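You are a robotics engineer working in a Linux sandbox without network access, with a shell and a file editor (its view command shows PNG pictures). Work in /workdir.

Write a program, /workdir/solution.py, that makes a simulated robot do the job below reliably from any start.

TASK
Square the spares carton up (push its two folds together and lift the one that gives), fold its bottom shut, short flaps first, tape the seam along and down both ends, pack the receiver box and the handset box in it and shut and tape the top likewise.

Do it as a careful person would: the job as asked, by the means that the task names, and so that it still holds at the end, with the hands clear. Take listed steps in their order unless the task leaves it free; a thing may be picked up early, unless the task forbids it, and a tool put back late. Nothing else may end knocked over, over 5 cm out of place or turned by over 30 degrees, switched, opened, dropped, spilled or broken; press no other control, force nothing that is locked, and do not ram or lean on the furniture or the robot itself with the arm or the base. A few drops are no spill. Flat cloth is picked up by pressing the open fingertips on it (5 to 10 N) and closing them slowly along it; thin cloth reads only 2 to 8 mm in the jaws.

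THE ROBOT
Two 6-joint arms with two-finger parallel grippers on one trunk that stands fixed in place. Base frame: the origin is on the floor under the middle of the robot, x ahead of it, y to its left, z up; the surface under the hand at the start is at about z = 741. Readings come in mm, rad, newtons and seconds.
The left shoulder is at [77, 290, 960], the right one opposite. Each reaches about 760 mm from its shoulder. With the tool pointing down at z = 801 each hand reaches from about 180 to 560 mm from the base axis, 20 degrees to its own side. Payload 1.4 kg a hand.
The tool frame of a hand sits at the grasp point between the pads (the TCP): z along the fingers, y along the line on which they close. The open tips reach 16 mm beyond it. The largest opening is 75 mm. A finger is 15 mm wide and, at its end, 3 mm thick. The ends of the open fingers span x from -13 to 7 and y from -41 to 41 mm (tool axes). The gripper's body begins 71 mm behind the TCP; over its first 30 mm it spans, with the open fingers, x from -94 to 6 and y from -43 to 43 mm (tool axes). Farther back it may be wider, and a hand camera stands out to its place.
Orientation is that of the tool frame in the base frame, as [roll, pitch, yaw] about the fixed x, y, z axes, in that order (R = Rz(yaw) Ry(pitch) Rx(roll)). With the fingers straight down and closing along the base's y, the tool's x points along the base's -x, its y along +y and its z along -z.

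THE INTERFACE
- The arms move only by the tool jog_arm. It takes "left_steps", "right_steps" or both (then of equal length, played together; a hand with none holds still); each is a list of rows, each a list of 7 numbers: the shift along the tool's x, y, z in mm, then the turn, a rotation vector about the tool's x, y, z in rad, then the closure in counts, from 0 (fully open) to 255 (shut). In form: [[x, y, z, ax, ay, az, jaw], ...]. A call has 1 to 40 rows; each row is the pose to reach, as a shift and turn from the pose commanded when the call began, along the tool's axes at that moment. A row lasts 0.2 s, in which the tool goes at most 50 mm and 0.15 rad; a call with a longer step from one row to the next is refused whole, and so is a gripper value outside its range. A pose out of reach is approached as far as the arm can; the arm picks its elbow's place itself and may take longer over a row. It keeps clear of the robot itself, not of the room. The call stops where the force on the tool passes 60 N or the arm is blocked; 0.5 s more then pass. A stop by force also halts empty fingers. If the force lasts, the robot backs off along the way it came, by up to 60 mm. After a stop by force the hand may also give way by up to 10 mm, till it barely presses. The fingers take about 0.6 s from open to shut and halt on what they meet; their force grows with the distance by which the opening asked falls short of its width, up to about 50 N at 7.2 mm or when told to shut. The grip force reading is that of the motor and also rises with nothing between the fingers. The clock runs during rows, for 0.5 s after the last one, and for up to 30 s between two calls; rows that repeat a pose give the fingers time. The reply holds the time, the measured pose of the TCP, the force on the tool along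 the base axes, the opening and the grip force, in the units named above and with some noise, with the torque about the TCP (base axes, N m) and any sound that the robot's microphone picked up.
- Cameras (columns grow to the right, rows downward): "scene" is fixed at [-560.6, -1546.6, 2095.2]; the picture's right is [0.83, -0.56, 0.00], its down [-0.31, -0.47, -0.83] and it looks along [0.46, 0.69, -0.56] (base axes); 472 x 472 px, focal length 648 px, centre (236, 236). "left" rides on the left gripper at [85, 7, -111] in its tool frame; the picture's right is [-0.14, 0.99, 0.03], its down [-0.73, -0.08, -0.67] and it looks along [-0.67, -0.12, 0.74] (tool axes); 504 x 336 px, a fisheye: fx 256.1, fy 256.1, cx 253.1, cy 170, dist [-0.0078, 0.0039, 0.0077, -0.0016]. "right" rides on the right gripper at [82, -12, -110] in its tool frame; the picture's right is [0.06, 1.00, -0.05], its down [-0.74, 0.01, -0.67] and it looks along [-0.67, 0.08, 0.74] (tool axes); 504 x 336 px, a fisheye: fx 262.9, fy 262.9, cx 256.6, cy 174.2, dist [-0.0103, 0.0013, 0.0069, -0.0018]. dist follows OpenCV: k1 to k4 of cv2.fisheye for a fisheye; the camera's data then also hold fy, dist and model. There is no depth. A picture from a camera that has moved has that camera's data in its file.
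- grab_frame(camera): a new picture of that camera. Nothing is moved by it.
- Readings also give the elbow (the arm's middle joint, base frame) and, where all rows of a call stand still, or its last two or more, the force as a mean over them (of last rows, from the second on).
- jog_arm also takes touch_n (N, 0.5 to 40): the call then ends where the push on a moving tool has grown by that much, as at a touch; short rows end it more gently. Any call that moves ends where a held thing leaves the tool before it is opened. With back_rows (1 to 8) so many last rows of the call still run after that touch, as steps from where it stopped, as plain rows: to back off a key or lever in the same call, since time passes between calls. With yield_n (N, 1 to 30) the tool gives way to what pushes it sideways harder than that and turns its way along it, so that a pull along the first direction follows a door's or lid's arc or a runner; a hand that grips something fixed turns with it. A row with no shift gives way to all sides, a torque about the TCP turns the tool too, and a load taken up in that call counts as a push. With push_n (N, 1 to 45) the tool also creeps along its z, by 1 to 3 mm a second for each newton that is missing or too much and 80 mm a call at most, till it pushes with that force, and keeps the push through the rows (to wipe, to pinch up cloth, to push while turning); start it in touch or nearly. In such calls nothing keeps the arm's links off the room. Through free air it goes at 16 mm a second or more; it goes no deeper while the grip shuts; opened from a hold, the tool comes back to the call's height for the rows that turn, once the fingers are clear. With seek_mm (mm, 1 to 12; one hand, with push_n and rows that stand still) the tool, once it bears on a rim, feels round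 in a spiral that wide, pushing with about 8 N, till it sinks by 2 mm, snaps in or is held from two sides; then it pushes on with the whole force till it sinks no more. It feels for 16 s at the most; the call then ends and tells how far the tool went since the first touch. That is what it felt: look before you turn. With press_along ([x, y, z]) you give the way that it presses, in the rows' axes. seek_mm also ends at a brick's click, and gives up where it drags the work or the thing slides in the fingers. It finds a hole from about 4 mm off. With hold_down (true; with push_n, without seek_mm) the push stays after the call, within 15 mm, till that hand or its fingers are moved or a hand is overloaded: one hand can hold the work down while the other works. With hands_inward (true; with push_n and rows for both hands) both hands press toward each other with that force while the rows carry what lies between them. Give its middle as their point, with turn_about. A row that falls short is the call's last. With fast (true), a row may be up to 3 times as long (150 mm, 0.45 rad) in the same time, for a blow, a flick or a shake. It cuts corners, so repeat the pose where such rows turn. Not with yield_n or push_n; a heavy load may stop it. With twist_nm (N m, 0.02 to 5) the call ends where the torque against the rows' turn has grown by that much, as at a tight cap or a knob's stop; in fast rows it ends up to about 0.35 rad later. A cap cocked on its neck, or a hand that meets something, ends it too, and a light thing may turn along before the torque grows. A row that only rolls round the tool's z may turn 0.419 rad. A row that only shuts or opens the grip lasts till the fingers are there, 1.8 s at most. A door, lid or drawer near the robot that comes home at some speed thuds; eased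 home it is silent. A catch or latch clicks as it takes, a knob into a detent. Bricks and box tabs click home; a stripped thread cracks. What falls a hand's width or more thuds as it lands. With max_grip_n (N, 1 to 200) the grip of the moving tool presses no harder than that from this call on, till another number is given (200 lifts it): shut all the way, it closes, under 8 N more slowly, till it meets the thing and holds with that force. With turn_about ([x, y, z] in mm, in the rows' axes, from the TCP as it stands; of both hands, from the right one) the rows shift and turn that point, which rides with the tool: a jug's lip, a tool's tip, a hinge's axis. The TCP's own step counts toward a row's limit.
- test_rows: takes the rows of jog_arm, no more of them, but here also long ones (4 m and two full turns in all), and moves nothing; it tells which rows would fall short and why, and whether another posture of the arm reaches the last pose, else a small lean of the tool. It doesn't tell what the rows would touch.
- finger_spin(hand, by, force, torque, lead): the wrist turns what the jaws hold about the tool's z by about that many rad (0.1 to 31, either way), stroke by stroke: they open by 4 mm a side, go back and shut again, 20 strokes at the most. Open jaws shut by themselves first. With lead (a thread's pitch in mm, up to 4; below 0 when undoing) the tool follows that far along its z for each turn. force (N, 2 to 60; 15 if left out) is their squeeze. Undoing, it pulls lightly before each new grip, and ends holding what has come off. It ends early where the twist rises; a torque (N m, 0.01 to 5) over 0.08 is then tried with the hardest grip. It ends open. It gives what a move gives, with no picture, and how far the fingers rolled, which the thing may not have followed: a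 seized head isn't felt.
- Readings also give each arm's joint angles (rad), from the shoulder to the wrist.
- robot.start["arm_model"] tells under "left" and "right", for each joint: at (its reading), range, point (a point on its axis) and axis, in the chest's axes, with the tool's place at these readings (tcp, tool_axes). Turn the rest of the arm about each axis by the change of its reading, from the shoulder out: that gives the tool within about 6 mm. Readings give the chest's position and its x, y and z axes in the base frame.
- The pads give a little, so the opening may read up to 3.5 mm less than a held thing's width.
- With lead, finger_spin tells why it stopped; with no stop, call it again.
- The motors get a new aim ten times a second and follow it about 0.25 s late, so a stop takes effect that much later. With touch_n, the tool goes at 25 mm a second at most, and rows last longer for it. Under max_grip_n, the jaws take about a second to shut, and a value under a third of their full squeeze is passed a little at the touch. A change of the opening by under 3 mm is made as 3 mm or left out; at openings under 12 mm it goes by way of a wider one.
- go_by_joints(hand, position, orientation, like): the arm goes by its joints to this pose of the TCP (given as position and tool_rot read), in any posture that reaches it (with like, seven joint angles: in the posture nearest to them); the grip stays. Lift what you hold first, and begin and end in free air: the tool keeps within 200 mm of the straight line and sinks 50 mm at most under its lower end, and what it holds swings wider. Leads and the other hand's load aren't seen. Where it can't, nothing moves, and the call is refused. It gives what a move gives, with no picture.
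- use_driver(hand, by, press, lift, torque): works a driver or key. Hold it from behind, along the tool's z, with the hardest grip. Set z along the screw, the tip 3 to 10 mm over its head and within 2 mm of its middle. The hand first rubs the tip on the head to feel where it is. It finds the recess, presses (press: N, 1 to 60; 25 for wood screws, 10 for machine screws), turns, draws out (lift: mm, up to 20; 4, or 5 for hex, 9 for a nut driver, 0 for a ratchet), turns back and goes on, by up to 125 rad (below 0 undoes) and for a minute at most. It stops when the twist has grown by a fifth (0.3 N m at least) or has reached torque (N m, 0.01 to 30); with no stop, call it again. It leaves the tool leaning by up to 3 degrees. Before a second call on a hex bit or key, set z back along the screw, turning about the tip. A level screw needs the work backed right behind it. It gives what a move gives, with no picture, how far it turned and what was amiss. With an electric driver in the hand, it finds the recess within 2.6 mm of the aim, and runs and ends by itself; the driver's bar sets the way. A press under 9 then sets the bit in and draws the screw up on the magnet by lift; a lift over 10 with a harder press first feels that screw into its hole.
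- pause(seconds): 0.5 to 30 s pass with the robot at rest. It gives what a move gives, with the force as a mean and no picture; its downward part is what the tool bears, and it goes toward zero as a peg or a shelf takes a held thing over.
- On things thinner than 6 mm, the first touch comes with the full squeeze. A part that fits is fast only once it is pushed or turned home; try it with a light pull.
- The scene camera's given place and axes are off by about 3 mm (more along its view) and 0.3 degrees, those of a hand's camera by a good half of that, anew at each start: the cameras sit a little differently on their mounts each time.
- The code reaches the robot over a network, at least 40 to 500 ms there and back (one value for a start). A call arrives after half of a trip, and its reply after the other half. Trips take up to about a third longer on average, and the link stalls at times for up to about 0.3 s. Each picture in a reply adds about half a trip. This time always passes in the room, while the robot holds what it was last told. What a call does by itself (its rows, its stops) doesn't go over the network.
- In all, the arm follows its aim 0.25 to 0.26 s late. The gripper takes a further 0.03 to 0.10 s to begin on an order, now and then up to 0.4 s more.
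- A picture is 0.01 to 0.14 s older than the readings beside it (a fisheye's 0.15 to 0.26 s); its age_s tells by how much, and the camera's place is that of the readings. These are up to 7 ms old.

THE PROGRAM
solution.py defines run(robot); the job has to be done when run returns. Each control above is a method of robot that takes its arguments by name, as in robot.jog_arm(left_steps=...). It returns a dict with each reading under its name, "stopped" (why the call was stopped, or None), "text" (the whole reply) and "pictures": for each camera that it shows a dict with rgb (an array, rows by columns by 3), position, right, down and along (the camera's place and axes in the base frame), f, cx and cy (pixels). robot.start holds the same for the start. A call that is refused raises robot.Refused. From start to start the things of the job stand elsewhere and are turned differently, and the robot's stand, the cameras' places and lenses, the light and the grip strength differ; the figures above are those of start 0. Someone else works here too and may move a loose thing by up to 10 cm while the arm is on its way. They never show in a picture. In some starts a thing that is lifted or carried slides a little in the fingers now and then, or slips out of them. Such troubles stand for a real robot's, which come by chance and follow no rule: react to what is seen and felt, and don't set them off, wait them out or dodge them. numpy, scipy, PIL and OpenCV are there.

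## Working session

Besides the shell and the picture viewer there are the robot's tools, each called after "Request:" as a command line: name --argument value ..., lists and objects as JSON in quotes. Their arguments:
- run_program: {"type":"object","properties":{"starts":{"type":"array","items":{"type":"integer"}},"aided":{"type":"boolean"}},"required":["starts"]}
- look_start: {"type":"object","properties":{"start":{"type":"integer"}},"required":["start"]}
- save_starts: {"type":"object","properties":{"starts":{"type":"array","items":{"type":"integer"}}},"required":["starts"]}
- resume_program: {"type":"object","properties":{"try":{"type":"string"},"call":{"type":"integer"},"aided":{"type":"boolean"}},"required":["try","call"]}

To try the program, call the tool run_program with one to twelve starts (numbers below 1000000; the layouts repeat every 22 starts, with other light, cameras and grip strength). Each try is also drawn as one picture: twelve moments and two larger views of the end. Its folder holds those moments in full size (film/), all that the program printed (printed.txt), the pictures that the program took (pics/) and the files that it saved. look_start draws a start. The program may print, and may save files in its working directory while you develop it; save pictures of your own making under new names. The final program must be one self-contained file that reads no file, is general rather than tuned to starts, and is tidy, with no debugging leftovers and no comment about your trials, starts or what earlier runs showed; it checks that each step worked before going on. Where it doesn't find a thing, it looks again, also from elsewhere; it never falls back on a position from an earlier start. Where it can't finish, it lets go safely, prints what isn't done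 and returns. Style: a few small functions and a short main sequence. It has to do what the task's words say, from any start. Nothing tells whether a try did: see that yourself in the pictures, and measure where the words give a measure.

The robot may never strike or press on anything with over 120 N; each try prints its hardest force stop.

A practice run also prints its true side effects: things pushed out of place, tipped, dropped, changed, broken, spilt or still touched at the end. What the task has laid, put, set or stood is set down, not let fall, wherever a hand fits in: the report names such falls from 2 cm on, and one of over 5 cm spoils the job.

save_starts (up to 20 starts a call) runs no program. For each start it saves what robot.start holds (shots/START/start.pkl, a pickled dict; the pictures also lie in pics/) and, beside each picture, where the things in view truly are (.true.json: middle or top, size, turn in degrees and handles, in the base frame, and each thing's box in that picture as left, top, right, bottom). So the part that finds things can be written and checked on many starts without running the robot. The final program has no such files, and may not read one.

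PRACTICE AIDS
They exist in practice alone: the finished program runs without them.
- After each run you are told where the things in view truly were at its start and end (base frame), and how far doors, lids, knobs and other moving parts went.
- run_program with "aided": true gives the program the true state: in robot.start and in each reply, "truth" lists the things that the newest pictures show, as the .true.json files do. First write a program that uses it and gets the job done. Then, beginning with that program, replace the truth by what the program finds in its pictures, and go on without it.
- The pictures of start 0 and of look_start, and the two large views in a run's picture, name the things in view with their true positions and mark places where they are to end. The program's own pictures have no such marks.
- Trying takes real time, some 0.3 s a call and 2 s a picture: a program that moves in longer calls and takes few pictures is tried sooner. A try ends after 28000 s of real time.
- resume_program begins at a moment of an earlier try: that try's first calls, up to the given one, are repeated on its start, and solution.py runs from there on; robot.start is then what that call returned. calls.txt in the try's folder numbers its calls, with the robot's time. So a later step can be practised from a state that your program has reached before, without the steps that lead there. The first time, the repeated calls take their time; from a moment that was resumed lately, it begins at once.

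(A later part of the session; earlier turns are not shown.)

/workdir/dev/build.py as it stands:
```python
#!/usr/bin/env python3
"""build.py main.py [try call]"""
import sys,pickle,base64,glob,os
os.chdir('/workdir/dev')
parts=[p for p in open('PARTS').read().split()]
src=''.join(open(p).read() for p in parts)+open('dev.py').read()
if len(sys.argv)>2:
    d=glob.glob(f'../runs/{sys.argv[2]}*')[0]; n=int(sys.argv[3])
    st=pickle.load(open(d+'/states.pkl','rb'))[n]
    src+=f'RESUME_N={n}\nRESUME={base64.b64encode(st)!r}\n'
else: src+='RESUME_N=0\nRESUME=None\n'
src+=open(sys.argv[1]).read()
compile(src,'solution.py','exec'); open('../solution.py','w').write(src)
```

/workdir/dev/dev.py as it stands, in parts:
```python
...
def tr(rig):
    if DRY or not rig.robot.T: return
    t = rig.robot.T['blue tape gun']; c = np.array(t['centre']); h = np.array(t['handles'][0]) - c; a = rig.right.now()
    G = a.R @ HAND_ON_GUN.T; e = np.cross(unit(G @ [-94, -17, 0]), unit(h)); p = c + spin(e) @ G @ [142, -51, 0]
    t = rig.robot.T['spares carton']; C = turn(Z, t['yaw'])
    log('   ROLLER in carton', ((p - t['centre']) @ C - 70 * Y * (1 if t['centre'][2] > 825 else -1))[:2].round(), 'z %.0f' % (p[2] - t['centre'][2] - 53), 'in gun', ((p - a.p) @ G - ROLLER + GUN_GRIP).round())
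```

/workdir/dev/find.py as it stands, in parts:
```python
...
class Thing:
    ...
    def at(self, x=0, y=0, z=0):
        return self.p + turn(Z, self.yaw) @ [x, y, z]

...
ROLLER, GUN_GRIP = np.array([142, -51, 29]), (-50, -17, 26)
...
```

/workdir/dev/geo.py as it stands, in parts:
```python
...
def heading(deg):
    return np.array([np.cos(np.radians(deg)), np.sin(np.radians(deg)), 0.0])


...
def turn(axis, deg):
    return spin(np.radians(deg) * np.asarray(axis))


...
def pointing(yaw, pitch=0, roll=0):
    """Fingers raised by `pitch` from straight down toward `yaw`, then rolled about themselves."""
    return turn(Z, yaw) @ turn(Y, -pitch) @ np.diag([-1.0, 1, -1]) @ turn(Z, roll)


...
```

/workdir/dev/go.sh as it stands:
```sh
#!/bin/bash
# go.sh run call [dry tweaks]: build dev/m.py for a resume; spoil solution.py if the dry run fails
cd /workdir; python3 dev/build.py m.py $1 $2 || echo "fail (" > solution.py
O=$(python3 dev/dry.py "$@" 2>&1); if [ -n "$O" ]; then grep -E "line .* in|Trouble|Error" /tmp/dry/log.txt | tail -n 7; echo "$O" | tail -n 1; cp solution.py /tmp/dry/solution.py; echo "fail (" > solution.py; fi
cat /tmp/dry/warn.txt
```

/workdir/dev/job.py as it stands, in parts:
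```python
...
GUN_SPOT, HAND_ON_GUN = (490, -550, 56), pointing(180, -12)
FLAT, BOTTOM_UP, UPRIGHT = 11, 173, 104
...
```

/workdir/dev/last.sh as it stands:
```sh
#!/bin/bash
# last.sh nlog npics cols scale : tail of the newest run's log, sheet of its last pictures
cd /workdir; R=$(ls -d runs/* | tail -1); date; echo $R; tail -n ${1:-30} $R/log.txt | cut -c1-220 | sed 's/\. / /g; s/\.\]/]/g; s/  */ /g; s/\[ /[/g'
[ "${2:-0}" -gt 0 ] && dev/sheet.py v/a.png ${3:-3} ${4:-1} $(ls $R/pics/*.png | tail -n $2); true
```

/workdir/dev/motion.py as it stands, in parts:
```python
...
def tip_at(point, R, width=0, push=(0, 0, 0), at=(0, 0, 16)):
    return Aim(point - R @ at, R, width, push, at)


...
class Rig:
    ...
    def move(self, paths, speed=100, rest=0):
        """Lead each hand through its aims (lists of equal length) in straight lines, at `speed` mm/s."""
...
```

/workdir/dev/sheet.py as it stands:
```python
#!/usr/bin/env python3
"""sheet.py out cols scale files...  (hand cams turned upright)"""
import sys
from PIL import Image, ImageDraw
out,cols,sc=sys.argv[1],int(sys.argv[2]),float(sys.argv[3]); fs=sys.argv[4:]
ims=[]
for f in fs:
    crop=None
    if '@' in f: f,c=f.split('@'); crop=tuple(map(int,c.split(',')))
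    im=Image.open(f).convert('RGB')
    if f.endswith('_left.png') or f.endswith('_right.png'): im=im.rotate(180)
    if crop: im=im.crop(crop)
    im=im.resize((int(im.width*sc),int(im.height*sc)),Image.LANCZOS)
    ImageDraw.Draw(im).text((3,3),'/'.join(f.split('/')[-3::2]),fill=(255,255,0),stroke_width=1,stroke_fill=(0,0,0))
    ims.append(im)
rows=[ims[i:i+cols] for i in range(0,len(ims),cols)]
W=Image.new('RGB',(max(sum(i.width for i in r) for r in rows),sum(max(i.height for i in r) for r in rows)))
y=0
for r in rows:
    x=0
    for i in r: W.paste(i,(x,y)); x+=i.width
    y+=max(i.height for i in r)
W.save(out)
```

```bash
cd /workdir && dev/last.sh 220 6 3 0.8
```

```text
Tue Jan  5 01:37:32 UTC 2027
runs/076_start18
#242 take 613 L [560 330 906] e [2 0 -1] w75
 lT=-25 rT=-24 spa[534, -12, 787]y-88t90 rec[556, 333, 754]y180t0 han[324, 389, 751]y-179t0
 SEEN receiver box [555.4 334.7] -1.3 err [-0.6 1.7] -1.3 clarity 0.85
#244 take 616 L [555 335 766] e [1 0 1] w75
#245 take 619 L [555 335 766] e [-2 0 -3] w53
 lT=-25 rT=-24 spa[534, -12, 787]y-88t90 rec[556, 334, 754]y180t0 han[324, 389, 751]y-179t0
#246 take 621 L [555 335 836] e [-2 1 -3] w53
 lT=-25 rT=-24 spa[534, -12, 787]y-88t90 rec[555, 334, 824]y180t0 han[324, 389, 751]y-179t0
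#247 pack 623 L [555 335 976] e [0 0 0] w53
 lT=-25 rT=-24 spa[534, -12, 787]y-88t90 rec[556, 334, 967]y180t8 han[324, 389, 751]y-179t0
#248 see_carton 625 R [447 -185 1275] e [-2 -1 1] w0
 SEEN carton [463.2 -13.2] -89.4 clarity 0.82
#250 pack 629 L [463 -13 976] e [-1 -2 2] w53
 lT=-25 rT=-24 spa[534, -12, 787]y-88t90 rec[461, -25, 969]y91t12 han[324, 389, 751]y-179t0
#251 pack 634 L [434 -15 774] e [0 0 3] w53
 lT=-25 rT=-24 spa[534, -6, 787]y-87t90 rec[433, -25, 767]y91t11 han[324, 389, 751]y-179t0
#252 pack 636 L [434 -15 774] e [0 -1 1] w62
 lT=-25 rT=-24 spa[531, -5, 787]y-87t90 rec[432, -25, 761]y91t0 han[324, 389, 751]y-179t0
#253 pack 640 L [463 -13 976] e [-1 -1 -2] w62
#254 take 645 L [330 390 906] e [0 1 -1] w74
 SEEN handset box [327.8 393.9] -0.2 err [3.8 4.9] -1.2 clarity 0.90
#256 take 648 L [328 394 766] e [-1 0 0] w74
#257 take 651 L [328 394 766] e [-2 1 -2] w49
 lT=-25 rT=-24 spa[531, -5, 787]y-87t90 rec[432, -25, 761]y91t0 han[324, 390, 751]y-179t0
#258 take 653 L [328 394 836] e [-1 1 1] w49
 lT=-25 rT=-24 spa[531, -5, 787]y-87t90 rec[432, -25, 761]y91t0 han[324, 390, 823]y-179t0
#259 pack 655 L [328 394 976] e [-2 1 0] w49
 lT=-25 rT=-24 spa[531, -5, 787]y-87t90 rec[432, -25, 761]y91t0 han[321, 390, 963]y-179t0
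#260 see_carton 657 R [447 -185 1275] e [-2 -1 1] w0
 SEEN carton [460.6 -7.1] -88.5 err [1.6 1.9] -1.3 clarity 0.82
#262 pack 662 L [461 -7 976] e [-1 -1 2] w49
 lT=-25 rT=-24 spa[531, -5, 787]y-87t90 rec[432, -25, 761]y91t0 han[459, -16, 969]y92t19
#263 pack 666 L [490 -8 774] e [5 -2 7] w49
 lT=-25 rT=-24 spa[531, -5, 787]y-87t90 rec[432, -25, 761]y91t0 han[500, -15, 773]y93t26
#264 pack 668 L [490 -8 774] e [5 -3 8] w58
 lT=-25 rT=-24 spa[534, -6, 787]y-87t90 rec[427, -26, 761]y92t0 han[507, -15, 758]y94t0
#265 pack 672 L [461 -7 976] e [0 0 0] w58
 lT=-25 rT=-24 spa[532, -7, 787]y-88t90 rec[418, -24, 761]y92t0 han[505, -16, 758]y93t0
#266 see_carton 680 L [445 198 1279] e [2 0 -1] w0 R [447 -185 1275] e [-2 -1 1] w0
 lT=-25 rT=-24 spa[532, -7, 787]y-88t90
 SEEN carton [462.8 -8 ] -89.0 err [2.3 1.5] -1.0 clarity 0.86
 SIZES [-24.7 32.2 1.4]
#269 fold_short_f 689 L [460 161 964] e [-3 0 -2] w56 R [466 -177 964] e [-3 0 -2] w56
#270 fold_short_f 691 L [460 151 878] e [1 -1 1] w56 R [466 -167 878] e [0 1 -1] w56
#271 fold_short_f 698 L [462 38 838] e [-4 3 -7] w56 f [0 0 -3] R [464 -54 838] e [-4 -3 -7] w56 f [0 0 -3]
 lT=102 rT=102 spa[530, -8, 787]y-88t90
#272 fold_short_f 701 R [464 -70 831] e [-6 1 -8] w56 f [0 -3 -3]
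 lT=102 rT=116 spa[530, -8, 787]y-88t90
#273 fold_short_f 710 L [462 57 798] e [-3 6 -7] w56 f [0 2 0]
 lT=152 rT=116 spa[530, -8, 787]y-88t90
#274 fold_short_f 716 L [462 57 798] e [-3 6 -7] w56 f [0 2 0]
#275 fold_short_f 721 L [462 42 838] e [0 0 -2] w56
 lT=95 rT=117 spa[530, -8, 787]y-88t90
#276 fold_short_f 723 R [464 -70 838] e [0 3 3] w56
 lT=95 rT=92 spa[530, -8, 787]y-88t90
#277 fold_short_f 725 L [462 54 831] e [-3 3 -7] w55 f [0 1 -3]
 lT=121 rT=92 spa[530, -8, 787]y-88t90
#278 fold_short_f 734 R [464 -73 798] e [1 0 1] w56 f [0 -3 -3]
 lT=121 rT=139 spa[530, -9, 787]y-88t90
#279 fold_short_f 742 R [464 -73 798] e [1 0 1] w56 f [0 -3 -3]
#280 fold_short_f 747 R [464 -58 838] e [-1 0 -2] w56
 lT=121 rT=95 spa[530, -9, 787]y-88t90
#281 fold_short_f 748 L [462 54 838] e [-1 0 -1] w56
 lT=98 rT=95 spa[530, -9, 787]y-88t90
#282 fold_short_f 750 L [462 54 878] e [0 0 -2] w56 R [464 -58 878] e [-1 -1 -3] w56
 lT=92 rT=84 spa[530, -9, 787]y-88t90
#283 fold_short_f 752 L [461 116 964] e [-1 0 -2] w56 R [465 -132 964] e [0 -1 3] w56
#284 see_carton 758 L [445 198 1279] e [-2 0 3] w0 R [447 -185 1275] e [-4 1 4] w0
 spa[530, -9, 787]y-88t90
 SEEN carton [460.8 -10.1] -88.3 err [2.8 1.4] -0.6 clarity 0.88
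 SIZES [87 1.3 2.3]
#287 fold_long_fl 767 L [384 146 950] e [0 -1 -2] w36
 lT=92 rT=84 spa[530, -9, 787]y-88t90
#288 fold_long_fl 769 L [386 76 890] e [-1 -1 -1] w36
#289 fold_long_fl 772 L [386 76 890] e [-1 -1 -2] w3
#290 fold_long_fl 774 L [401 -105 890] e [-1 0 -2] w3
 lT=92 rT=84 spa[560, -57, 787]y-42t90
#291 fold_long_fl 777 L [401 -105 890] e [-1 -2 -1] w3 f [0 0 -9]
 lT=92 rT=84 spa[560, -57, 787]y-41t90
#292 fold_long_fl 779 L [417 -87 885] e [-3 -4 -1] w3 f [-1 3 -9]
 bT=26 lT=92 rT=84 spa[560, -58, 787]y-42t90
#293 fold_long_fl 782 L [430 -73 869] e [-4 -3 1] w3 f [0 1 -10]
 bT=52 lT=92 rT=87 spa[561, -58, 787]y-42t90
#294 fold_long_fl 784 L [437 -65 847] e [4 -2 11] w3 f [0 0 -11]
 bT=70 fT=-25 lT=92 rT=88 spa[573, -59, 793]y-42t89
#295 fold_long_fl 793 L [437 -65 847] e [3 -2 10] w3 f [0 0 -11]
 bT=71 fT=-26 lT=92 rT=88 spa[572, -60, 793]y-43t89
#296 fold_long_fl 795 L [427 -76 874] e [3 1 0] w3
 bT=44 fT=-12 lT=92 rT=86 spa[568, -52, 787]y-41t90
#297 fold_long_fl 798 L [387 -12 874] e [0 1 -2] w25
 bT=40 fT=-12 lT=92 rT=86 spa[523, 22, 787]y-33t90
#298 fold_long_fl 800 L [341 17 964] e [0 0 0] w25
#299 see_carton 804 L [445 198 1279] e [1 1 -1] w0 R [447 -185 1275] e [-4 1 4] w0
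 bT=40 spa[523, 22, 787]y-33t90
 SEEN carton [484.8 -33.1] -34.1 err [1.8 4.9] -0.7 clarity 0.78
 SIZES [80.7 40.7 -4 ]
#302 fold_long_fl 814 L [394 115 950] e [0 0 0] w36
 bT=40 fT=-12 lT=92 rT=86 spa[523, 22, 787]y-33t90
#303 fold_long_fl 816 L [452 76 890] e [0 0 -1] w36
#304 fold_long_fl 818 L [452 76 890] e [-1 -1 -1] w3
 bT=40 lT=92 rT=86 spa[522, 23, 787]y-34t90
#305 fold_long_fl 820 L [498 2 890] e [-1 1 -2] w3
 bT=40 lT=92 rT=86 spa[563, -55, 788]y-41t90
#306 fold_long_fl 822 L [498 2 890] e [1 0 -1] w3 f [-1 1 -9]
 bT=40 lT=92 rT=86 spa[564, -57, 787]y-41t90
#307 fold_long_fl 825 L [482 -15 885] e [2 0 0] w3 f [-2 1 -9]
 bT=40 fT=26 lT=92 rT=86 spa[564, -57, 788]y-41t90
#308 fold_long_fl 827 L [469 -29 869] e [2 0 1] w3 f [-2 0 -10]
 bT=40 fT=53 lT=92 rT=87 spa[564, -57, 787]y-41t90
#309 fold_long_fl 830 L [462 -37 847] e [1 0 1] w3 f [0 0 -11]
 bT=40 fT=80 lT=92 rT=89 spa[563, -57, 787]y-40t90
#310 fold_long_fl 838 L [462 -37 847] e [1 0 1] w3 f [0 0 -11]
#311 fold_long_fl 841 L [472 -26 874] e [0 1 -1] w3
 bT=40 fT=46 lT=92 rT=86 spa[563, -58, 787]y-41t90
#312 fold_long_fl 843 L [423 45 874] e [-1 -1 0] w25
 bT=40 fT=45 lT=92 rT=86 spa[517, 19, 787]y-32t90
#313 fold_long_fl 846 L [377 74 964] e [0 -1 0] w25
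#314 see_carton 852 L [445 198 1279] e [1 1 -1] w0 R [447 -185 1275] e [-4 1 4] w0
 bT=40 spa[517, 19, 787]y-32t90
 SEEN carton [477 -39.4] -33.5 err [-1 2.1] -1.2 clarity 0.88
 SIZES [89.2 45.9 49.1]
#317 see_carton 858 L [445 198 1279] e [1 1 -1] w0 R [447 -185 1275] e [-4 0 4] w0
 SEEN carton [478.2 -40.1] -32.8 err [0.2 1.4] -0.5 clarity 0.87
 SIZES [88.8 89.9 51.4]
#320 take 867 R [483 -598 902] e [-1 0 1] w75
 spa[517, 19, 787]y-32t90
 SEEN tape gun [497.5 -553.7] 57.1 err [-5.5 1.3] -0.9 clarity 0.71
#322 take 870 R [485 -605 762] e [-1 0 -2] w75
#323 take 872 R [485 -605 762] e [-2 0 -6] w22
#324 take 873 R [485 -605 832] e [-1 -1 -3] w22
#325 tape 876 R [425 -545 952] e [-3 0 -5] w22
#326 see_carton 878 L [445 198 1279] e [1 1 -1] w0
 SEEN carton [477.2 -39.8] -33.2 err [-0.8 1.7] -0.9 clarity 0.86
#328 lay_tape 885 L [427 -7 925] e [-1 0 -3] w72 R [603 -122 880] e [1 2 -1] w22
 bT=40 fT=45 lT=92 rT=86 spa[517, 19, 787]y-32t90
#329 lay_tape 891 L [427 -7 840] e [-2 -2 3] w36 f [1 0 -19]
 bT=90 fT=90 lT=92 rT=91 spa[517, 20, 787]y-33t90
#330 lay_tape 894 R [573 -103 780] e [-2 -1 -7] w22
#331 lay_tape 897 L [427 -7 840] e [0 -3 4] w36 f [4 -2 -19] R [573 -103 780] e [-1 1 -5] w22 f [-5 1 1] TEXT heard: rip
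#332 lay_tape 899 R [573 -103 834] e [-1 1 -6] w22 f [-5 2 1] TEXT heard: snap, rip
 ROLLER in carton [116 -6] z -11 in gun [-1 3 4]
#333 lay_tape 902 L [427 -7 840] e [-1 -3 3] w36 f [1 0 -19] R [578 -106 834] e [-5 2 -2] w22
#334 lay_tape 906 R [551 -88 852] e [1 1 -3] w22 f [-1 -1 -5] TEXT heard: rip
 bT=90 fT=90 lT=92 rT=92 spa[517, 20, 787]y-33t90
 ROLLER in carton [91 -5] z 11 in gun [-2 2 4]
#335 lay_tape 908 R [494 -51 852] e [12 -5 -1] w22 f [-1 0 -5] TEXT heard: rip
 ROLLER in carton [35 -4] z 11 in gun [-1 3 5]
#336 lay_tape 916 L [496 7 840] e [0 0 1] w0 f [0 0 -21]
#337 lay_tape 924 R [400 11 852] e [1 -6 -1] w22 f [0 0 -5] TEXT heard: rip, rip, rip, rip, rip
 ROLLER in carton [-85 -14] z 11 in gun [3 2 9]
#338 lay_tape 929 R [381 23 830] e [0 1 -2] w22
#339 lay_tape 931 L [496 7 840] e [-1 -1 2] w0 f [-3 3 -21] R [381 23 830] e [0 2 -1] w22 f [4 -3 0] TEXT heard: rip
#340 lay_tape 933 R [381 23 780] e [0 2 -1] w22 f [4 -3 0] TEXT heard: rip, snap, rip
 ROLLER in carton [-115 -6] z -62 in gun [2 0 6]
#341 lay_tape 935 R [381 23 780] e [-1 4 2] w22 f [6 -2 -2] TEXT heard: snap
 ROLLER in carton [-118 -2] z -58 in gun [1 1 4]
#342 lay_tape 937 L [496 7 840] e [0 -1 2] w0 f [0 1 -21] R [377 26 780] e [-1 1 0] w22
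#343 lay_tape 942 L [496 7 920] e [0 1 -3] w0 R [356 40 780] e [-3 -1 -5] w22
 bT=90 fT=90 lT=92 rT=91 spa[517, 20, 787]y-33t90
#344 lay_tape 946 L [445 198 1279] e [0 -1 1] w0
#345 lay_tape 952 R [603 -122 900] e [0 0 0] w22
#346 put 959 R [485 -605 985] e [-2 -2 -5] w22
 spa[517, 20, 787]y-33t90
#347 put 962 R [485 -605 760] e [-1 -2 0] w22
#348 put 964 R [485 -605 762] e [-1 0 0] w75
#349 put 966 R [485 -605 902] e [-1 0 -4] w75
#350 see_carton 971 L [445 198 1279] e [0 0 1] w0 R [447 -185 1275] e [-1 0 -2] w0
 SEEN carton [477.1 -39.7] -33.8 err [-0.9 0.3] -1.2 clarity 0.91
 SIZES [88.4 84.5 86.4]
#353 take 982 R [485 -605 902] e [-1 0 -5] w72
 SEEN tape gun [498.2 -560.3] 56.0 err [-8.8 -0.3] 0.0 clarity 0.81
#355 take 984 R [484 -611 762] e [-2 -1 1] w72
#356 take 987 R [484 -611 762] e [-2 -2 2] w22
#357 take 988 R [484 -611 832] e [-3 -3 0] w22
#358 put 990 R [549 -591 832] e [0 -1 1] w22
#359 put 992 R [549 -591 760] e [2 0 11] w22 f [0 -1 -3]
#360 put 993 R [549 -591 762] e [2 0 5] w75
#361 put 995 R [549 -591 902] e [0 2 -5] w75
 SEEN tape gun [569.1 -534.1] 61.4 err [-7.9 -1.1] -0.6 clarity 0.80
```

View /workdir/runs/076_start18/film.png

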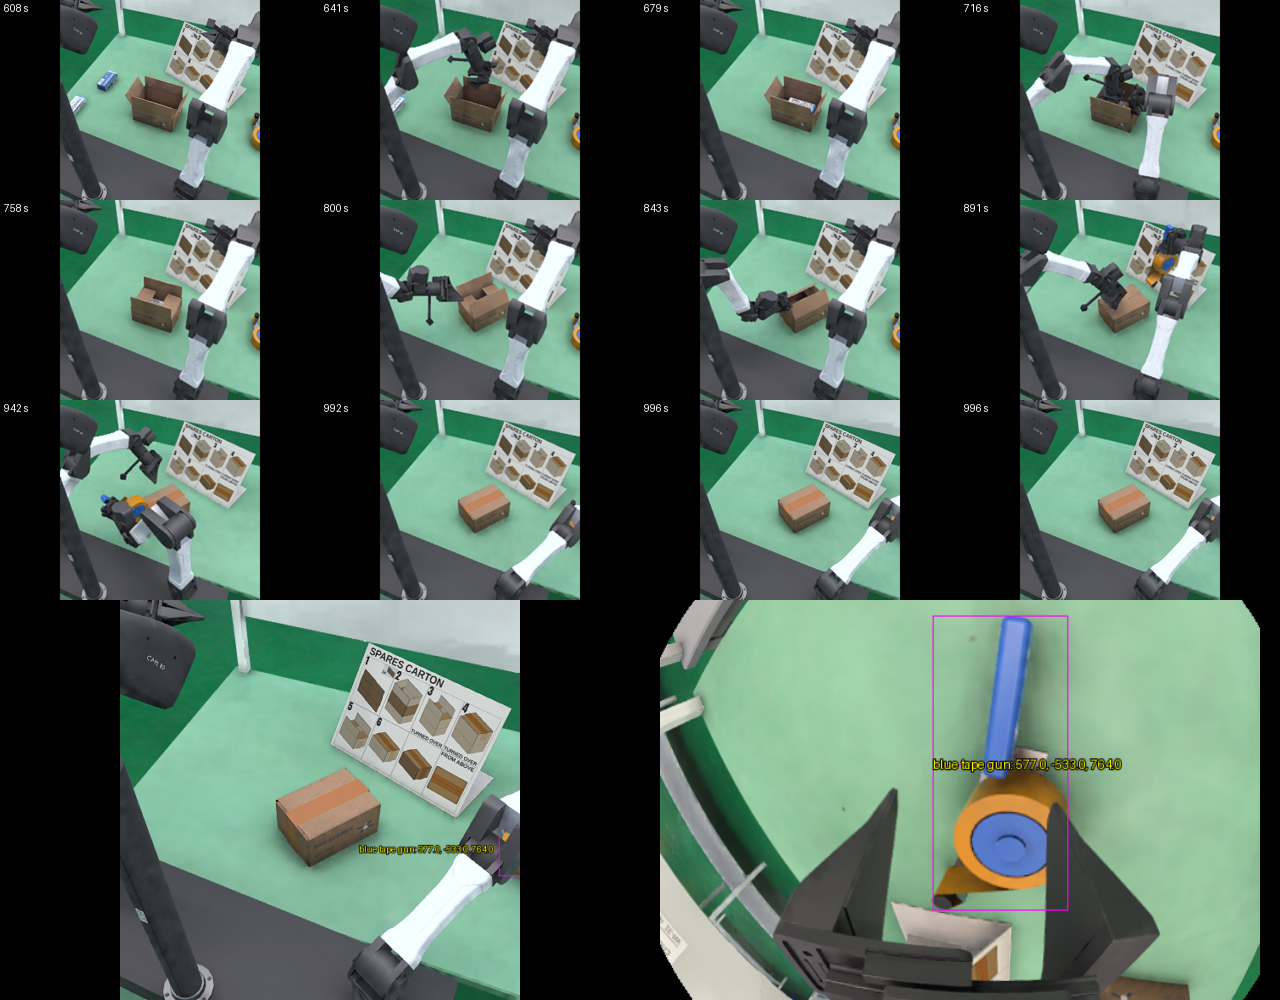

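View /workdir/v/a.png

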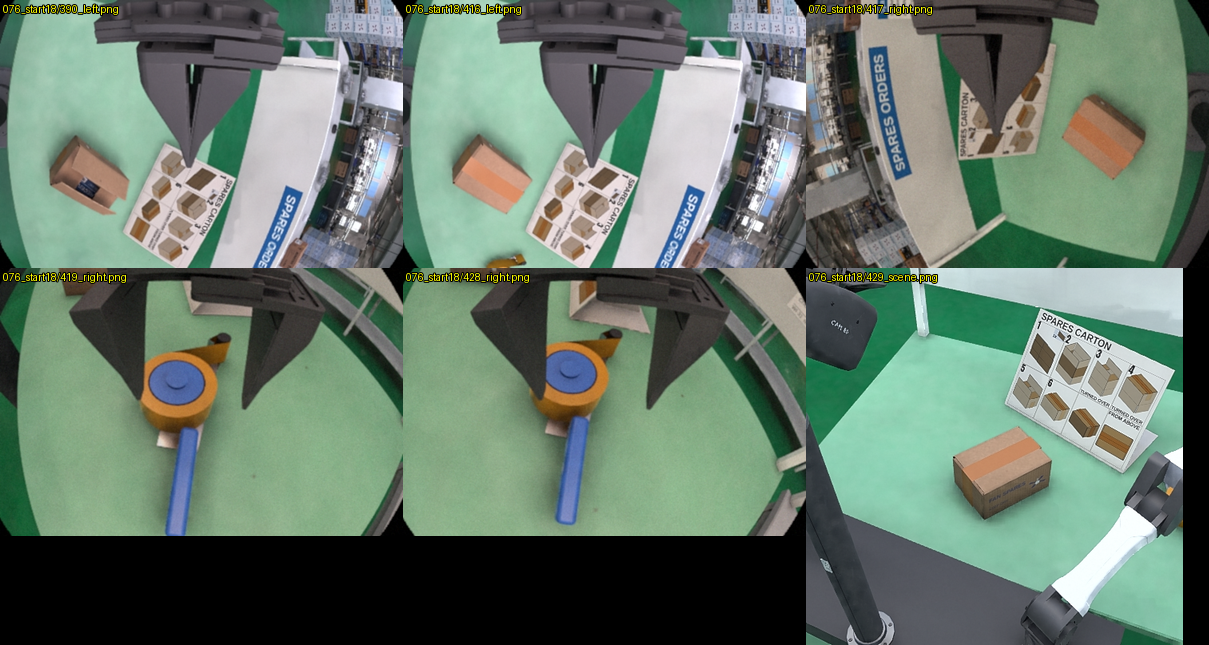

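```bash
cd /workdir && grep -n "lay_tape\|stroke\|ROLLER\|tape " runs/072_start18/log.txt | cut -c1-200 | sed 's/\. / /g; s/\.\]/]/g; s/  */ /g; s/\[ /[/g' | head -40
```

```text
9: ROLLER in carton [115.7 1.3] z 902 err in gun [-3.6 0.6 3.1] [-0.2 1.2 0.9] c [-4.3 -1.5 5.9]
12: ROLLER in carton [91.9 1.4] z 921 err in gun [-3.8 0.1 2.3] [-0.2 1.1 0.7] c [-4.4 -1.7 4.9]
14: ROLLER in carton [93.9 3.1] z 920 err in gun [-3.2 0.1 2.3] [-0.2 1.3 0.9] c [-3.9 -2.2 5.3]
16: ROLLER in carton [35.6 0.9] z 920 err in gun [-2.3 2.1 4 ] [-0.2 1.1 1 ] c [-3.1 -0.3 6.6]
21: ROLLER in carton [-33.3 -4.4] z 920 err in gun [-0.1 1.1 6.4] [-0.2 1.4 0.6] c [-0.7 -0.5 9.6]
23: ROLLER in carton [-85.8 -6 ] z 920 err in gun [0.3 -0 7.6] [-0.2 1.2 0.9] c [-0.4 -2.2 10.4]
26: ROLLER in carton [-115.5 1.7] z 897 err in gun [-0.1 -0.2 5 ] [-0.3 1.9 0.7] c [-0.6 -1.9 9.4]
28: ROLLER in carton [-115.8 3.3] z 897 err in gun [-0.8 -0.8 3.8] [-0.4 2.3 0.5] c [-1.2 -2.1 9 ]
30: ROLLER in carton [-115.2 3.7] z 851 err in gun [-0.3 0.8 4.9] [-0.3 1.7 0.6] c [-0.8 -0.7 8.8]
34: ROLLER in carton [-118.7 1.2] z 849 err in gun [-1.3 -0.1 5 ] [-0.3 1.8 0.3] c [-1.5 -0.9 9.2]
```

```bash
cd /workdir && grep -n "heard" runs/072_start18/log.txt | sed 's/\. / /g; s/\.\]/]/g; s/  */ /g; s/\[ /[/g' | cut -c1-200; cat dev/zoom.py; python3 - <<'E'
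import cv2,numpy as np
R='/workdir/runs/076_start18/pics/'
def z(f,x,y,w,h,s): return cv2.resize(cv2.imread(R+f)[y:y+h,x:x+w],None,fx=s,fy=s,interpolation=cv2.INTER_CUBIC)
I=[z('429_scene.png',170,185,150,150,3),z('416_left.png',40,145,150,150,3),z('417_right.png',300,90,150,150,3)]
im=np.hstack(I); im=(255*(im/255.)**0.7).astype(np.uint8)
cv2.imwrite('/workdir/v/a.png',im)
E
```

```text
8:#178 jog_ 430.9 R [583 -101 904] e [-3 1.5 -5.1] [0 1 -0] w22 f [-4.6 1.7 0.9] TEXT heard: rip
13:#181 jog_ 438.4 R [561 -88 922] e [0.7 0.3 -5.4] [0 0 -0] w22 f [-0.7 -1.4 -5 ] TEXT heard: rip
15:#182 jog_ 440.8 R [502 -50 922] e [8.7 -5.8 -4.3] [-1 -1 -1] w22 f [-0.6 0.4 -5.1] TEXT heard: rip
20:#186 jog_ 453.8 R [452 -18 922] e [0.7 -4.5 -2.7] [-0 0 -1] w22 f [-0.2 0.2 -5.9] TEXT heard: rip, rip
22:#187 jog_ 457.5 R [408 9 922] e [0.4 -5.2 -2.3] [-1 -0 -1] w22 f [0.2 0.4 -5.2] TEXT heard: rip, rip
27:#190 jog_ 463.9 L [504 8 910] e [-1.1 -0.4 0.6] [-0 -0 -0] w0 f [-3.5 2.6 -20.1] R [388 22 900] e [-1.7 2.3 -2.3] [1 0 0] w22 f [4.8 -3 -0.2] TEXT heard: rip
29:#191 jog_ 465.9 R [388 22 850] e [-1.3 4 -0.1] [1 0 0] w22 f [5.1 -2.9 -0.5] TEXT heard: rip
32:#193 jog_ 469.2 R [388 22 850] e [-3.9 1.3 -1.8] [0 0 0] w22 f [5.5 -2.3 -1.1] TEXT heard: snap
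#!/usr/bin/env python3
"""zoom.py x0 y0 x1 y1 scale cols files... -> v/a.png"""
import sys,cv2,numpy as np
x0,y0,x1,y1=map(int,sys.argv[1:5]); s=float(sys.argv[5]); c=int(sys.argv[6])
I=[cv2.resize((cv2.imread(f) if 'scene' in f else cv2.imread(f)[::-1,::-1])[y0:y1,x0:x1],None,fx=s,fy=s,interpolation=cv2.INTER_CUBIC) for f in sys.argv[7:]]
while len(I)%c: I.append(0*I[0])
cv2.imwrite('/workdir/v/a.png',np.vstack([np.hstack(I[i:i+c]) for i in range(0,len(I),c)]))
```

View /workdir/v/a.png

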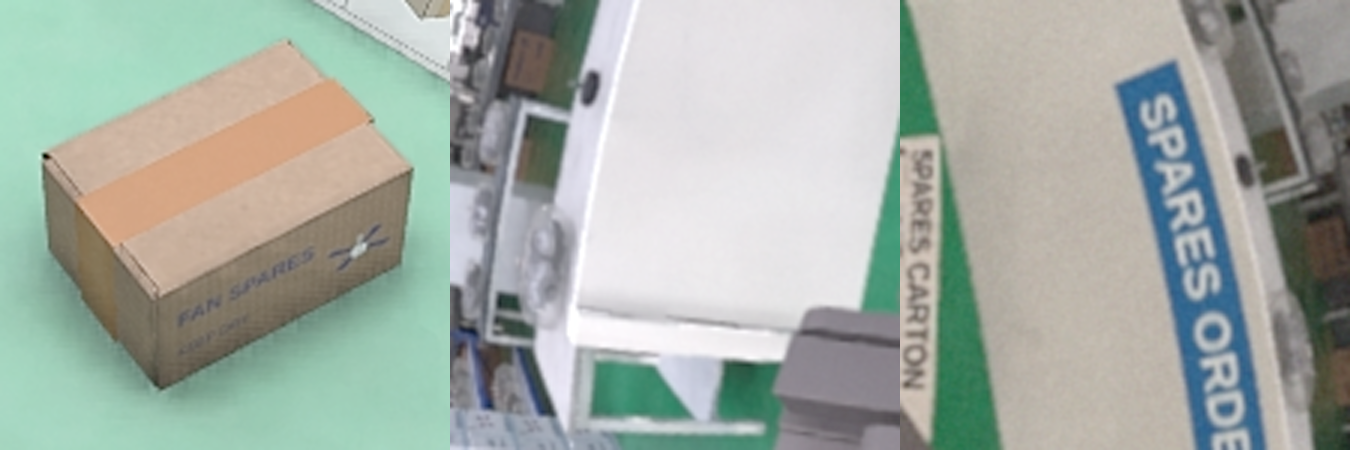

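```bash
cd /workdir
cat > dev/m.py <<'E'
def main(rig):
    left, right, carton = rig.left, rig.right, rig.carton; top=UPRIGHT
    u = heading(carton.yaw)
    def roller(along, up, lean, push=0 * Z):
        R = turn(Z, carton.yaw) @ turn(Y, 90 + lean) @ turn(X, 90) @ HAND_ON_GUN
        return tip_at(carton.at(along, z=top + up), R, 0, push, (ROLLER - GUN_GRIP) @ HAND_ON_GUN)
    def astride(up, width, push=0 * Z):
        return tip_at(carton.at(-60, z=top + up), pointing(carton.yaw, 30), width, push)
    def beside(up, push=0 * Z):
        return tip_at(carton.at(-10, 50, top + up), turn(u, -28) @ pointing(carton.yaw, 25), 0, push)
    def stroke(*aims): rig.move({right: aims}, 45); tr(rig)
    rig.move({right: [roller(135, -60, 8), roller(115, -60, 8)]}, 60); tr(rig)
    rig.move({left: astride(0, 36, 4 * u - 18 * Z), right: roller(115, -60, 8, -5 * u)}, 40); tr(rig)
    for z in (-54,-48,-42,-36,-28,-18,-6): stroke(roller(115, z, 8, -5 * u))
    rig.move({left: astride(0, 36, -18 * Z), right: roller(120, -6, 8)}, 40)
    rig.move({right: [roller(120, 28, 8), roller(88, 28, 8), roller(88, 12, 8), roller(88, 12, 8, -6 * Z)]}, 40); tr(rig)
    stroke(roller(20, 12, 8, -6 * Z))
    rig.move({left: [astride(0, 36), astride(20, 36), beside(20), beside(0), beside(0, -20 * Z)]}, 60)
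    stroke(roller(-40, 12, -25, -6 * Z), roller(-92, 12, -55, -5 * Z))
    rig.move({right: [roller(-92, 18, -55), roller(-130, 18, -55), roller(-130, -10, -55), roller(-115, -10, -55)]}, 40)
    rig.move({left: beside(0, -4 * u - 20 * Z), right: roller(-115, -10, -55, 5 * u)}, 40)
    for z in (-20,-28,-36,-42,-48,-54,-60): stroke(roller(-115, z, -55, 5 * u))
    for l in (-50,-45,-40,-35): stroke(roller(-115, -60, l, 5 * u))
E
dev/go.sh 076 329
```

```text
(no output)
```

Request:
resume_program --try "076_start18" --call 329 --aided true

```text
start 18: the program ran to its end; ended at 947 s after 27 calls; force stops 0; side effects: sp carton front top is still touched; sp gun is still touched; picture: runs/077_start18/film.png
truly, at the start (base frame, mm): spares carton middle [400.0, -87.0, 737.0], turned -86.0 degrees; receiver box middle [541.0, 118.0, 754.0], turned 78.0 degrees; spares carton inside top [355.0, -90.0, 808.0], turned -86.0 degrees; handset box middle [370.0, 162.0, 751.0], turned 178.0 degrees; spares carton back wall middle [408.0, -227.0, 745.0], turned to 178.0 degrees (shut 90.0, open 0.0); spares carton back bottom flap middle [322.0, -232.0, 745.0], turned to 0.0 degrees (shut 90.0, open 0.0); spares carton front bottom flap middle [314.0, -93.0, 737.0], turned to 0.0 degrees (shut 90.0, open 0.0); spares carton left wall middle [398.0, -57.0, 743.0], turned to 2.0 degrees (shut 90.0, open 0.0); spares carton left bottom flap middle [316.0, -62.0, 743.0], turned to 0.0 degrees (shut 90.0, open 0.0); spares carton back top flap middle [494.0, -222.0, 745.0], turned to 0.0 degrees (shut 90.0, open 0.0); spares carton front top flap middle [486.0, -82.0, 737.0], turned to 0.0 degrees (shut 90.0, open 0.0); spares carton left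 top flap middle [480.0, -52.0, 743.0], turned to 0.0 degrees (shut 90.0, open 0.0); carton leaflet middle [798.0, -151.0, 868.0], turned -107.0 degrees
truly, at the end (base frame, mm): spares carton middle [517.0, 20.0, 787.0], turned -33.0 degrees; receiver box middle [471.0, -79.0, 761.0], turned 142.0 degrees; spares carton inside top [478.0, -40.0, 743.0], turned -33.0 degrees; handset box middle [507.0, -11.0, 758.0], turned 150.0 degrees; spares carton front top flap middle [498.0, -10.0, 838.0], turned to 90.4 degrees (shut 90.0, open 0.0); blue tape gun middle [341.0, 40.0, 927.0], turned -29.0 degrees; spares carton left top flap middle [422.0, -4.0, 833.0], turned to 91.6 degrees (shut 90.0, open 0.0); spares carton back top flap middle [459.0, -71.0, 838.0], turned to 90.4 degrees (shut 90.0, open 0.0); spares carton right top flap middle [534.0, -76.0, 833.0], turned to 91.5 degrees (shut 90.0, open 0.0); spares carton front bottom flap middle [498.0, -10.0, 737.0], turned to 90.0 degrees (shut 90.0, open 0.0); spares carton left wall middle [392.0, 15.0, 787.0], turned to 89.9 degrees (shut 90.0, open 0.0); spares carton left bottom flap middle [422.0, -4.0, 740.0], turned to 89.7 degrees (shut 90.0, open 0.0); spares carton back wall middle [439.0, -101.0, 787.0], turned to 90.1 degrees (shut 90.0, open 0.0); spares carton right wall middle [564.0, -95.0, 787.0], turned to 89.9 degrees (shut 90.0, open 0.0); spares carton back bottom flap middle [459.0, -71.0, 737.0], turned to 90.0 degrees (shut 90.0, open 0.0); spares carton right bottom flap middle [534.0, -76.0, 740.0], turned to 89.7 degrees (shut 90.0, open 0.0)
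truly, parts that move: spares carton back wall turns from 90 (shut) to 0 (open) degrees: 178 at the start, 90.1 to 178 on the way, 90.1 at the end; spares carton back bottom flap turns from 90 (shut) to 0 (open) degrees: 0 at the start, 0 to 90.3 on the way, 90 at the end; spares carton front bottom flap turns from 90 (shut) to 0 (open) degrees: 0 at the start, 0 to 90.2 on the way, 90 at the end; spares carton left wall turns from 90 (shut) to 0 (open) degrees: 2 at the start, 2 to 89.9 on the way, 89.9 at the end; spares carton left bottom flap turns from 90 (shut) to 0 (open) degrees: 0 at the start, 0 to 89.9 on the way, 89.7 at the end; spares carton back top flap turns from 90 (shut) to 0 (open) degrees: 0 at the start, -0.6 to 90.5 on the way, 90.4 at the end; spares carton front top flap turns from 90 (shut) to 0 (open) degrees: 0 at the start, -26.4 to 90.4 on the way, 90.4 at the end; spares carton left top flap turns from 90 (shut) to 0 (open) degrees: 0 at the start, -25 to 151.5 on the way, 91.6 at the end
```

```bash
cd /workdir && dev/last.sh 80 0
```

```text
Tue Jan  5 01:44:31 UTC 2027
runs/077_start18
#330 main 894 R [573 -103 780] e [-1 -1 -8] w22
 bT=90 fT=90 lT=92 rT=91 spa[517, 20, 787]y-33t90
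 ROLLER in carton [118 -6] z -66 in gun [-2 4 2]
#331 main 897 L [427 -7 840] e [0 -3 4] w36 f [4 -2 -19] R [573 -103 780] e [-1 2 -5] w22 f [-5 1 1] TEXT heard: rip
 ROLLER in carton [117 -3] z -65 in gun [-1 4 2]
#332 main 898 R [573 -103 786] e [-1 1 -9] w22 f [-5 0 2]
 ROLLER in carton [115 -5] z -62 in gun [-1 2 3]
#333 main 899 R [573 -103 792] e [-1 1 -7] w22 f [-5 1 1]
 ROLLER in carton [115 -5] z -53 in gun [-2 2 3]
#334 main 900 R [573 -103 798] e [-1 1 -7] w22 f [-5 1 2] TEXT heard: snap, rip
 ROLLER in carton [116 -4] z -48 in gun [-2 3 2]
#335 main 900 R [573 -103 804] e [-1 1 -7] w22 f [-5 1 1]
 ROLLER in carton [115 -5] z -41 in gun [-2 2 3]
#336 main 901 R [573 -103 812] e [-1 1 -6] w22 f [-5 1 1] TEXT heard: rip
 ROLLER in carton [115 -5] z -33 in gun [-1 2 3]
#337 main 902 R [573 -103 822] e [-1 1 -7] w22 f [-5 1 1]
 ROLLER in carton [115 -5] z -24 in gun [-1 2 3]
#338 main 903 R [573 -103 834] e [-1 1 -6] w22 f [-5 1 1] TEXT heard: rip
 ROLLER in carton [115 -5] z -11 in gun [-1 2 3]
#339 main 906 L [427 -7 840] e [-2 -2 2] w36 f [0 0 -19] R [578 -106 834] e [-5 1 -2] w22
#340 main 910 R [551 -88 852] e [0 1 -3] w22 f [-1 -1 -5] TEXT heard: rip
 ROLLER in carton [90 -6] z 11 in gun [-2 2 4]
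#341 main 913 R [494 -51 852] e [12 -5 -1] w22 f [-1 0 -5] TEXT heard: rip
 bT=90 fT=90 lT=92 rT=92 spa[517, 20, 787]y-33t90
 ROLLER in carton [35 -4] z 11 in gun [-1 3 4]
#342 main 921 L [496 7 840] e [-1 1 2] w0 f [0 0 -21]
#343 main 929 R [400 11 852] e [1 -6 -1] w22 f [0 0 -6] TEXT heard: rip, rip, rip, rip, rip, rip
 ROLLER in carton [-84 -12] z 11 in gun [3 2 6]
#344 main 933 R [381 23 830] e [-1 2 -1] w22
#345 main 935 L [496 7 840] e [-2 -1 2] w0 f [-3 3 -21] R [381 23 830] e [0 1 -2] w22 f [4 -3 0] TEXT heard: rip
#346 main 936 R [381 23 820] e [0 2 0] w22 f [4 -3 0] TEXT heard: rip
 ROLLER in carton [-117 -5] z -23 in gun [1 -2 6]
#347 main 937 R [381 23 812] e [0 3 -1] w22 f [4 -3 0]
 ROLLER in carton [-114 -5] z -29 in gun [3 1 6]
#348 main 938 R [381 23 804] e [0 2 0] w22 f [4 -3 0]
 ROLLER in carton [-117 -5] z -38 in gun [1 -1 6]
#349 main 939 R [381 23 798] e [0 2 0] w22 f [4 -3 0] TEXT heard: rip
 ROLLER in carton [-116 -5] z -43 in gun [2 0 5]
#350 main 940 R [381 23 792] e [0 2 0] w22 f [4 -3 0]
 ROLLER in carton [-115 -5] z -49 in gun [1 1 5]
#351 main 941 R [381 23 786] e [0 2 0] w22 f [4 -3 0] TEXT heard: snap, rip
 ROLLER in carton [-114 -4] z -54 in gun [2 1 4]
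#352 main 942 R [381 23 780] e [0 2 0] w22 f [4 -3 0]
 ROLLER in carton [-115 -5] z -62 in gun [3 -0 5]
#353 main 943 R [381 23 780] e [-1 0 -3] w22 f [5 -3 0]
 ROLLER in carton [-115 -6] z -64 in gun [2 1 4]
#354 main 944 R [381 23 780] e [-1 0 -3] w22 f [4 -3 0]
 ROLLER in carton [-114 -8] z -64 in gun [3 1 5]
#355 main 945 R [381 23 780] e [-2 0 -2] w22 f [5 -3 -1] TEXT heard: snap
 ROLLER in carton [-116 -8] z -62 in gun [1 1 6]
#356 main 947 R [381 23 780] e [-2 3 2] w22 f [6 -2 -2]
 ROLLER in carton [-117 -3] z -58 in gun [1 1 3]
```

```bash
cd /workdir
cat runs/070_start18/log.txt | sed 's/\. / /g; s/\.\]/]/g; s/  */ /g; s/\[ /[/g' | cut -c1-160 | head -50; ls runs/076_start18/film | head -20; ls runs/076_start18/pics | head -50
```

```text
#130 jog_ 304.9 L [389 140 1020] e [0.3 0.3 0.7] [0 -0 0] w36 f [-0.2 -0.3 -0.1]
 lB=84 lW=88 rB=88 rW=88 spa[390, -19, 856]y-87t90
#131 jog_ 307.1 L [391 70 960] e [-0.5 -0.2 -0.7] [-0 0 -0] w36 f [0 0.4 0.2]
#132 jog_ 308.7 L [391 70 960] e [0.2 -0.6 -0.4] [-0 0 0] w3 f [-0.1 0.7 0.1]
 lB=84 lW=88 rB=88 rW=88 spa[391, -19, 856]y-88t90
#133 jog_ 311.8 L [401 -105 960] e [-0.7 0.6 -1.3] [0 0 -0] w3 f [0 0 -0]
 lB=84 lW=88 rB=88 rW=88 spa[464, -163, 857]y-41t90
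#134 grab scene
#135 jog_ 320.7 L [437 -65 915] e [-2 -1.6 1.9] [-1 1 -1] w3 f [0.8 0.1 -10.5]
 fB=81 lB=89 lW=88 rB=89 rW=88 spa[464, -163, 856]y-42t90
#136 jog_ 328.5 L [437 -65 915] e [-1.9 -1.6 1.9] [-1 1 -1] w3 f [0.8 0.1 -10.5]
#137 grab scene
#138 jog_ 331.4 L [427 -76 944] e [-0.9 -0.9 -0.3] [-0 0 0] w3 f [-0.1 0.6 0.2]
 fB=45 lB=88 lW=88 rB=88 rW=88 spa[465, -163, 856]y-42t90
#139 jog_ 333.0 L [427 -76 944] e [-0.3 -0.8 0.3] [-0 0 -0] w25 f [0.2 0.3 0.2]
#140 jog_ 334.3 L [386 -39 944] e [0.3 -0.2 -1.4] [0 0 -0] w25 f [-0.3 0.8 0.4]
#141 grab scene
#142 jog_ 338.2 L [498 2 960] e [-0.1 0.3 -0.3] [0 0 0] w35 f [-0 -0.2 -0 ]
#143 jog_ 339.9 L [498 2 960] e [0.1 0 -0.1] [0 0 0] w3 f [0.4 -0.4 0 ]
 fB=45 lB=88 lW=88 rB=88 rW=88 spa[465, -164, 856]y-41t90
#144 jog_ 340.7 L [498 2 960] e [0.1 0 -0.1] [0 0 0] w3 f [0.4 -0.4 0 ]
#145 grab scene
#146 jog_ 349.7 L [462 -37 915] e [-0.4 -7.8 2.2] [-0 -1 -2] w3 f [-1 1.5 -10.8]
 bB=81 fB=46 lB=89 lW=91 rB=89 rW=91 spa[467, -179, 859]y-43t90
#147 jog_ 357.4 L [462 -37 915] e [-0.4 -7.8 2.2] [-0 -1 -2] w3 f [-1 1.5 -10.8]
 bB=81 fB=46 lB=89 lW=91 rB=89 rW=91 spa[467, -179, 858]y-43t90
#148 grab scene
#149 jog_ 360.3 L [472 -26 944] e [0.1 -0.7 -0.2] [0 -0 -0] w3 f [-0.7 0.2 -0.1]
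 bB=46 fB=46 lB=86 lW=90 rB=88 rW=90 spa[470, -168, 857]y-41t90
#150 jog_ 362.8 L [423 45 944] e [-0.5 -0.1 -0.8] [0 -0 -0] w25 f [-0.2 0.1 -0.2]
 bB=46 fB=46 lB=86 lW=90 rB=88 rW=90 spa[445, -101, 856]y-32t90
#151 jog_ 364.0 L [377 74 944] e [-0.1 0.2 0.7] [-0 -0 0] w25 f [0.4 -0.1 -0.4]
#152 grab scene
#153 jog_ 365.9 L [377 74 1034] e [-0.2 0.9 0.9] [0 0 0] w25 f [0.9 -0.2 -0.1]
#154 jog_ 372.7 L [445 198 1279] e [2.9 0.5 -2.2] [-0 0 0] w0 f [-1.1 0.7 0.1] R [447 -185 1275] e [-0.2 -0.2 -1.5] [-0 0 0] w0 f [0.2 -0.1 0.2]
 bB=46 fB=46 lB=86 rB=88 spa[445, -101, 856]y-32t90
#155 grab left
#156 grab right
 SEEN carton [485.4 -39.7] -32.3 err [1.9 0.3] -0.3 clarity 0.83
 SIZES [48.5]
00_608s.png
01_641s.png
02_679s.png
03_716s.png
04_758s.png
05_800s.png
06_843s.png
07_891s.png
08_942s.png
09_992s.png
10_996s.png
11_996s.png
298_right.json
298_right.png
300_left.json
300_left.png
306_right.json
306_right.png
313_left.json
313_left.png
319_right.json
319_right.png
326_left.json
326_left.png
327_right.json
327_right.png
346_left.json
346_left.png
347_right.json
347_right.png
362_left.json
362_left.png
363_right.json
363_right.png
378_left.json
378_left.png
379_right.json
379_right.png
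381_left.json
381_left.png
382_right.json
382_right.png
384_right.json
384_right.png
390_left.json
390_left.png
416_left.json
416_left.png
417_right.json
417_right.png
419_right.json
419_right.png
428_right.json
428_right.png
429_scene.json
429_scene.png
```

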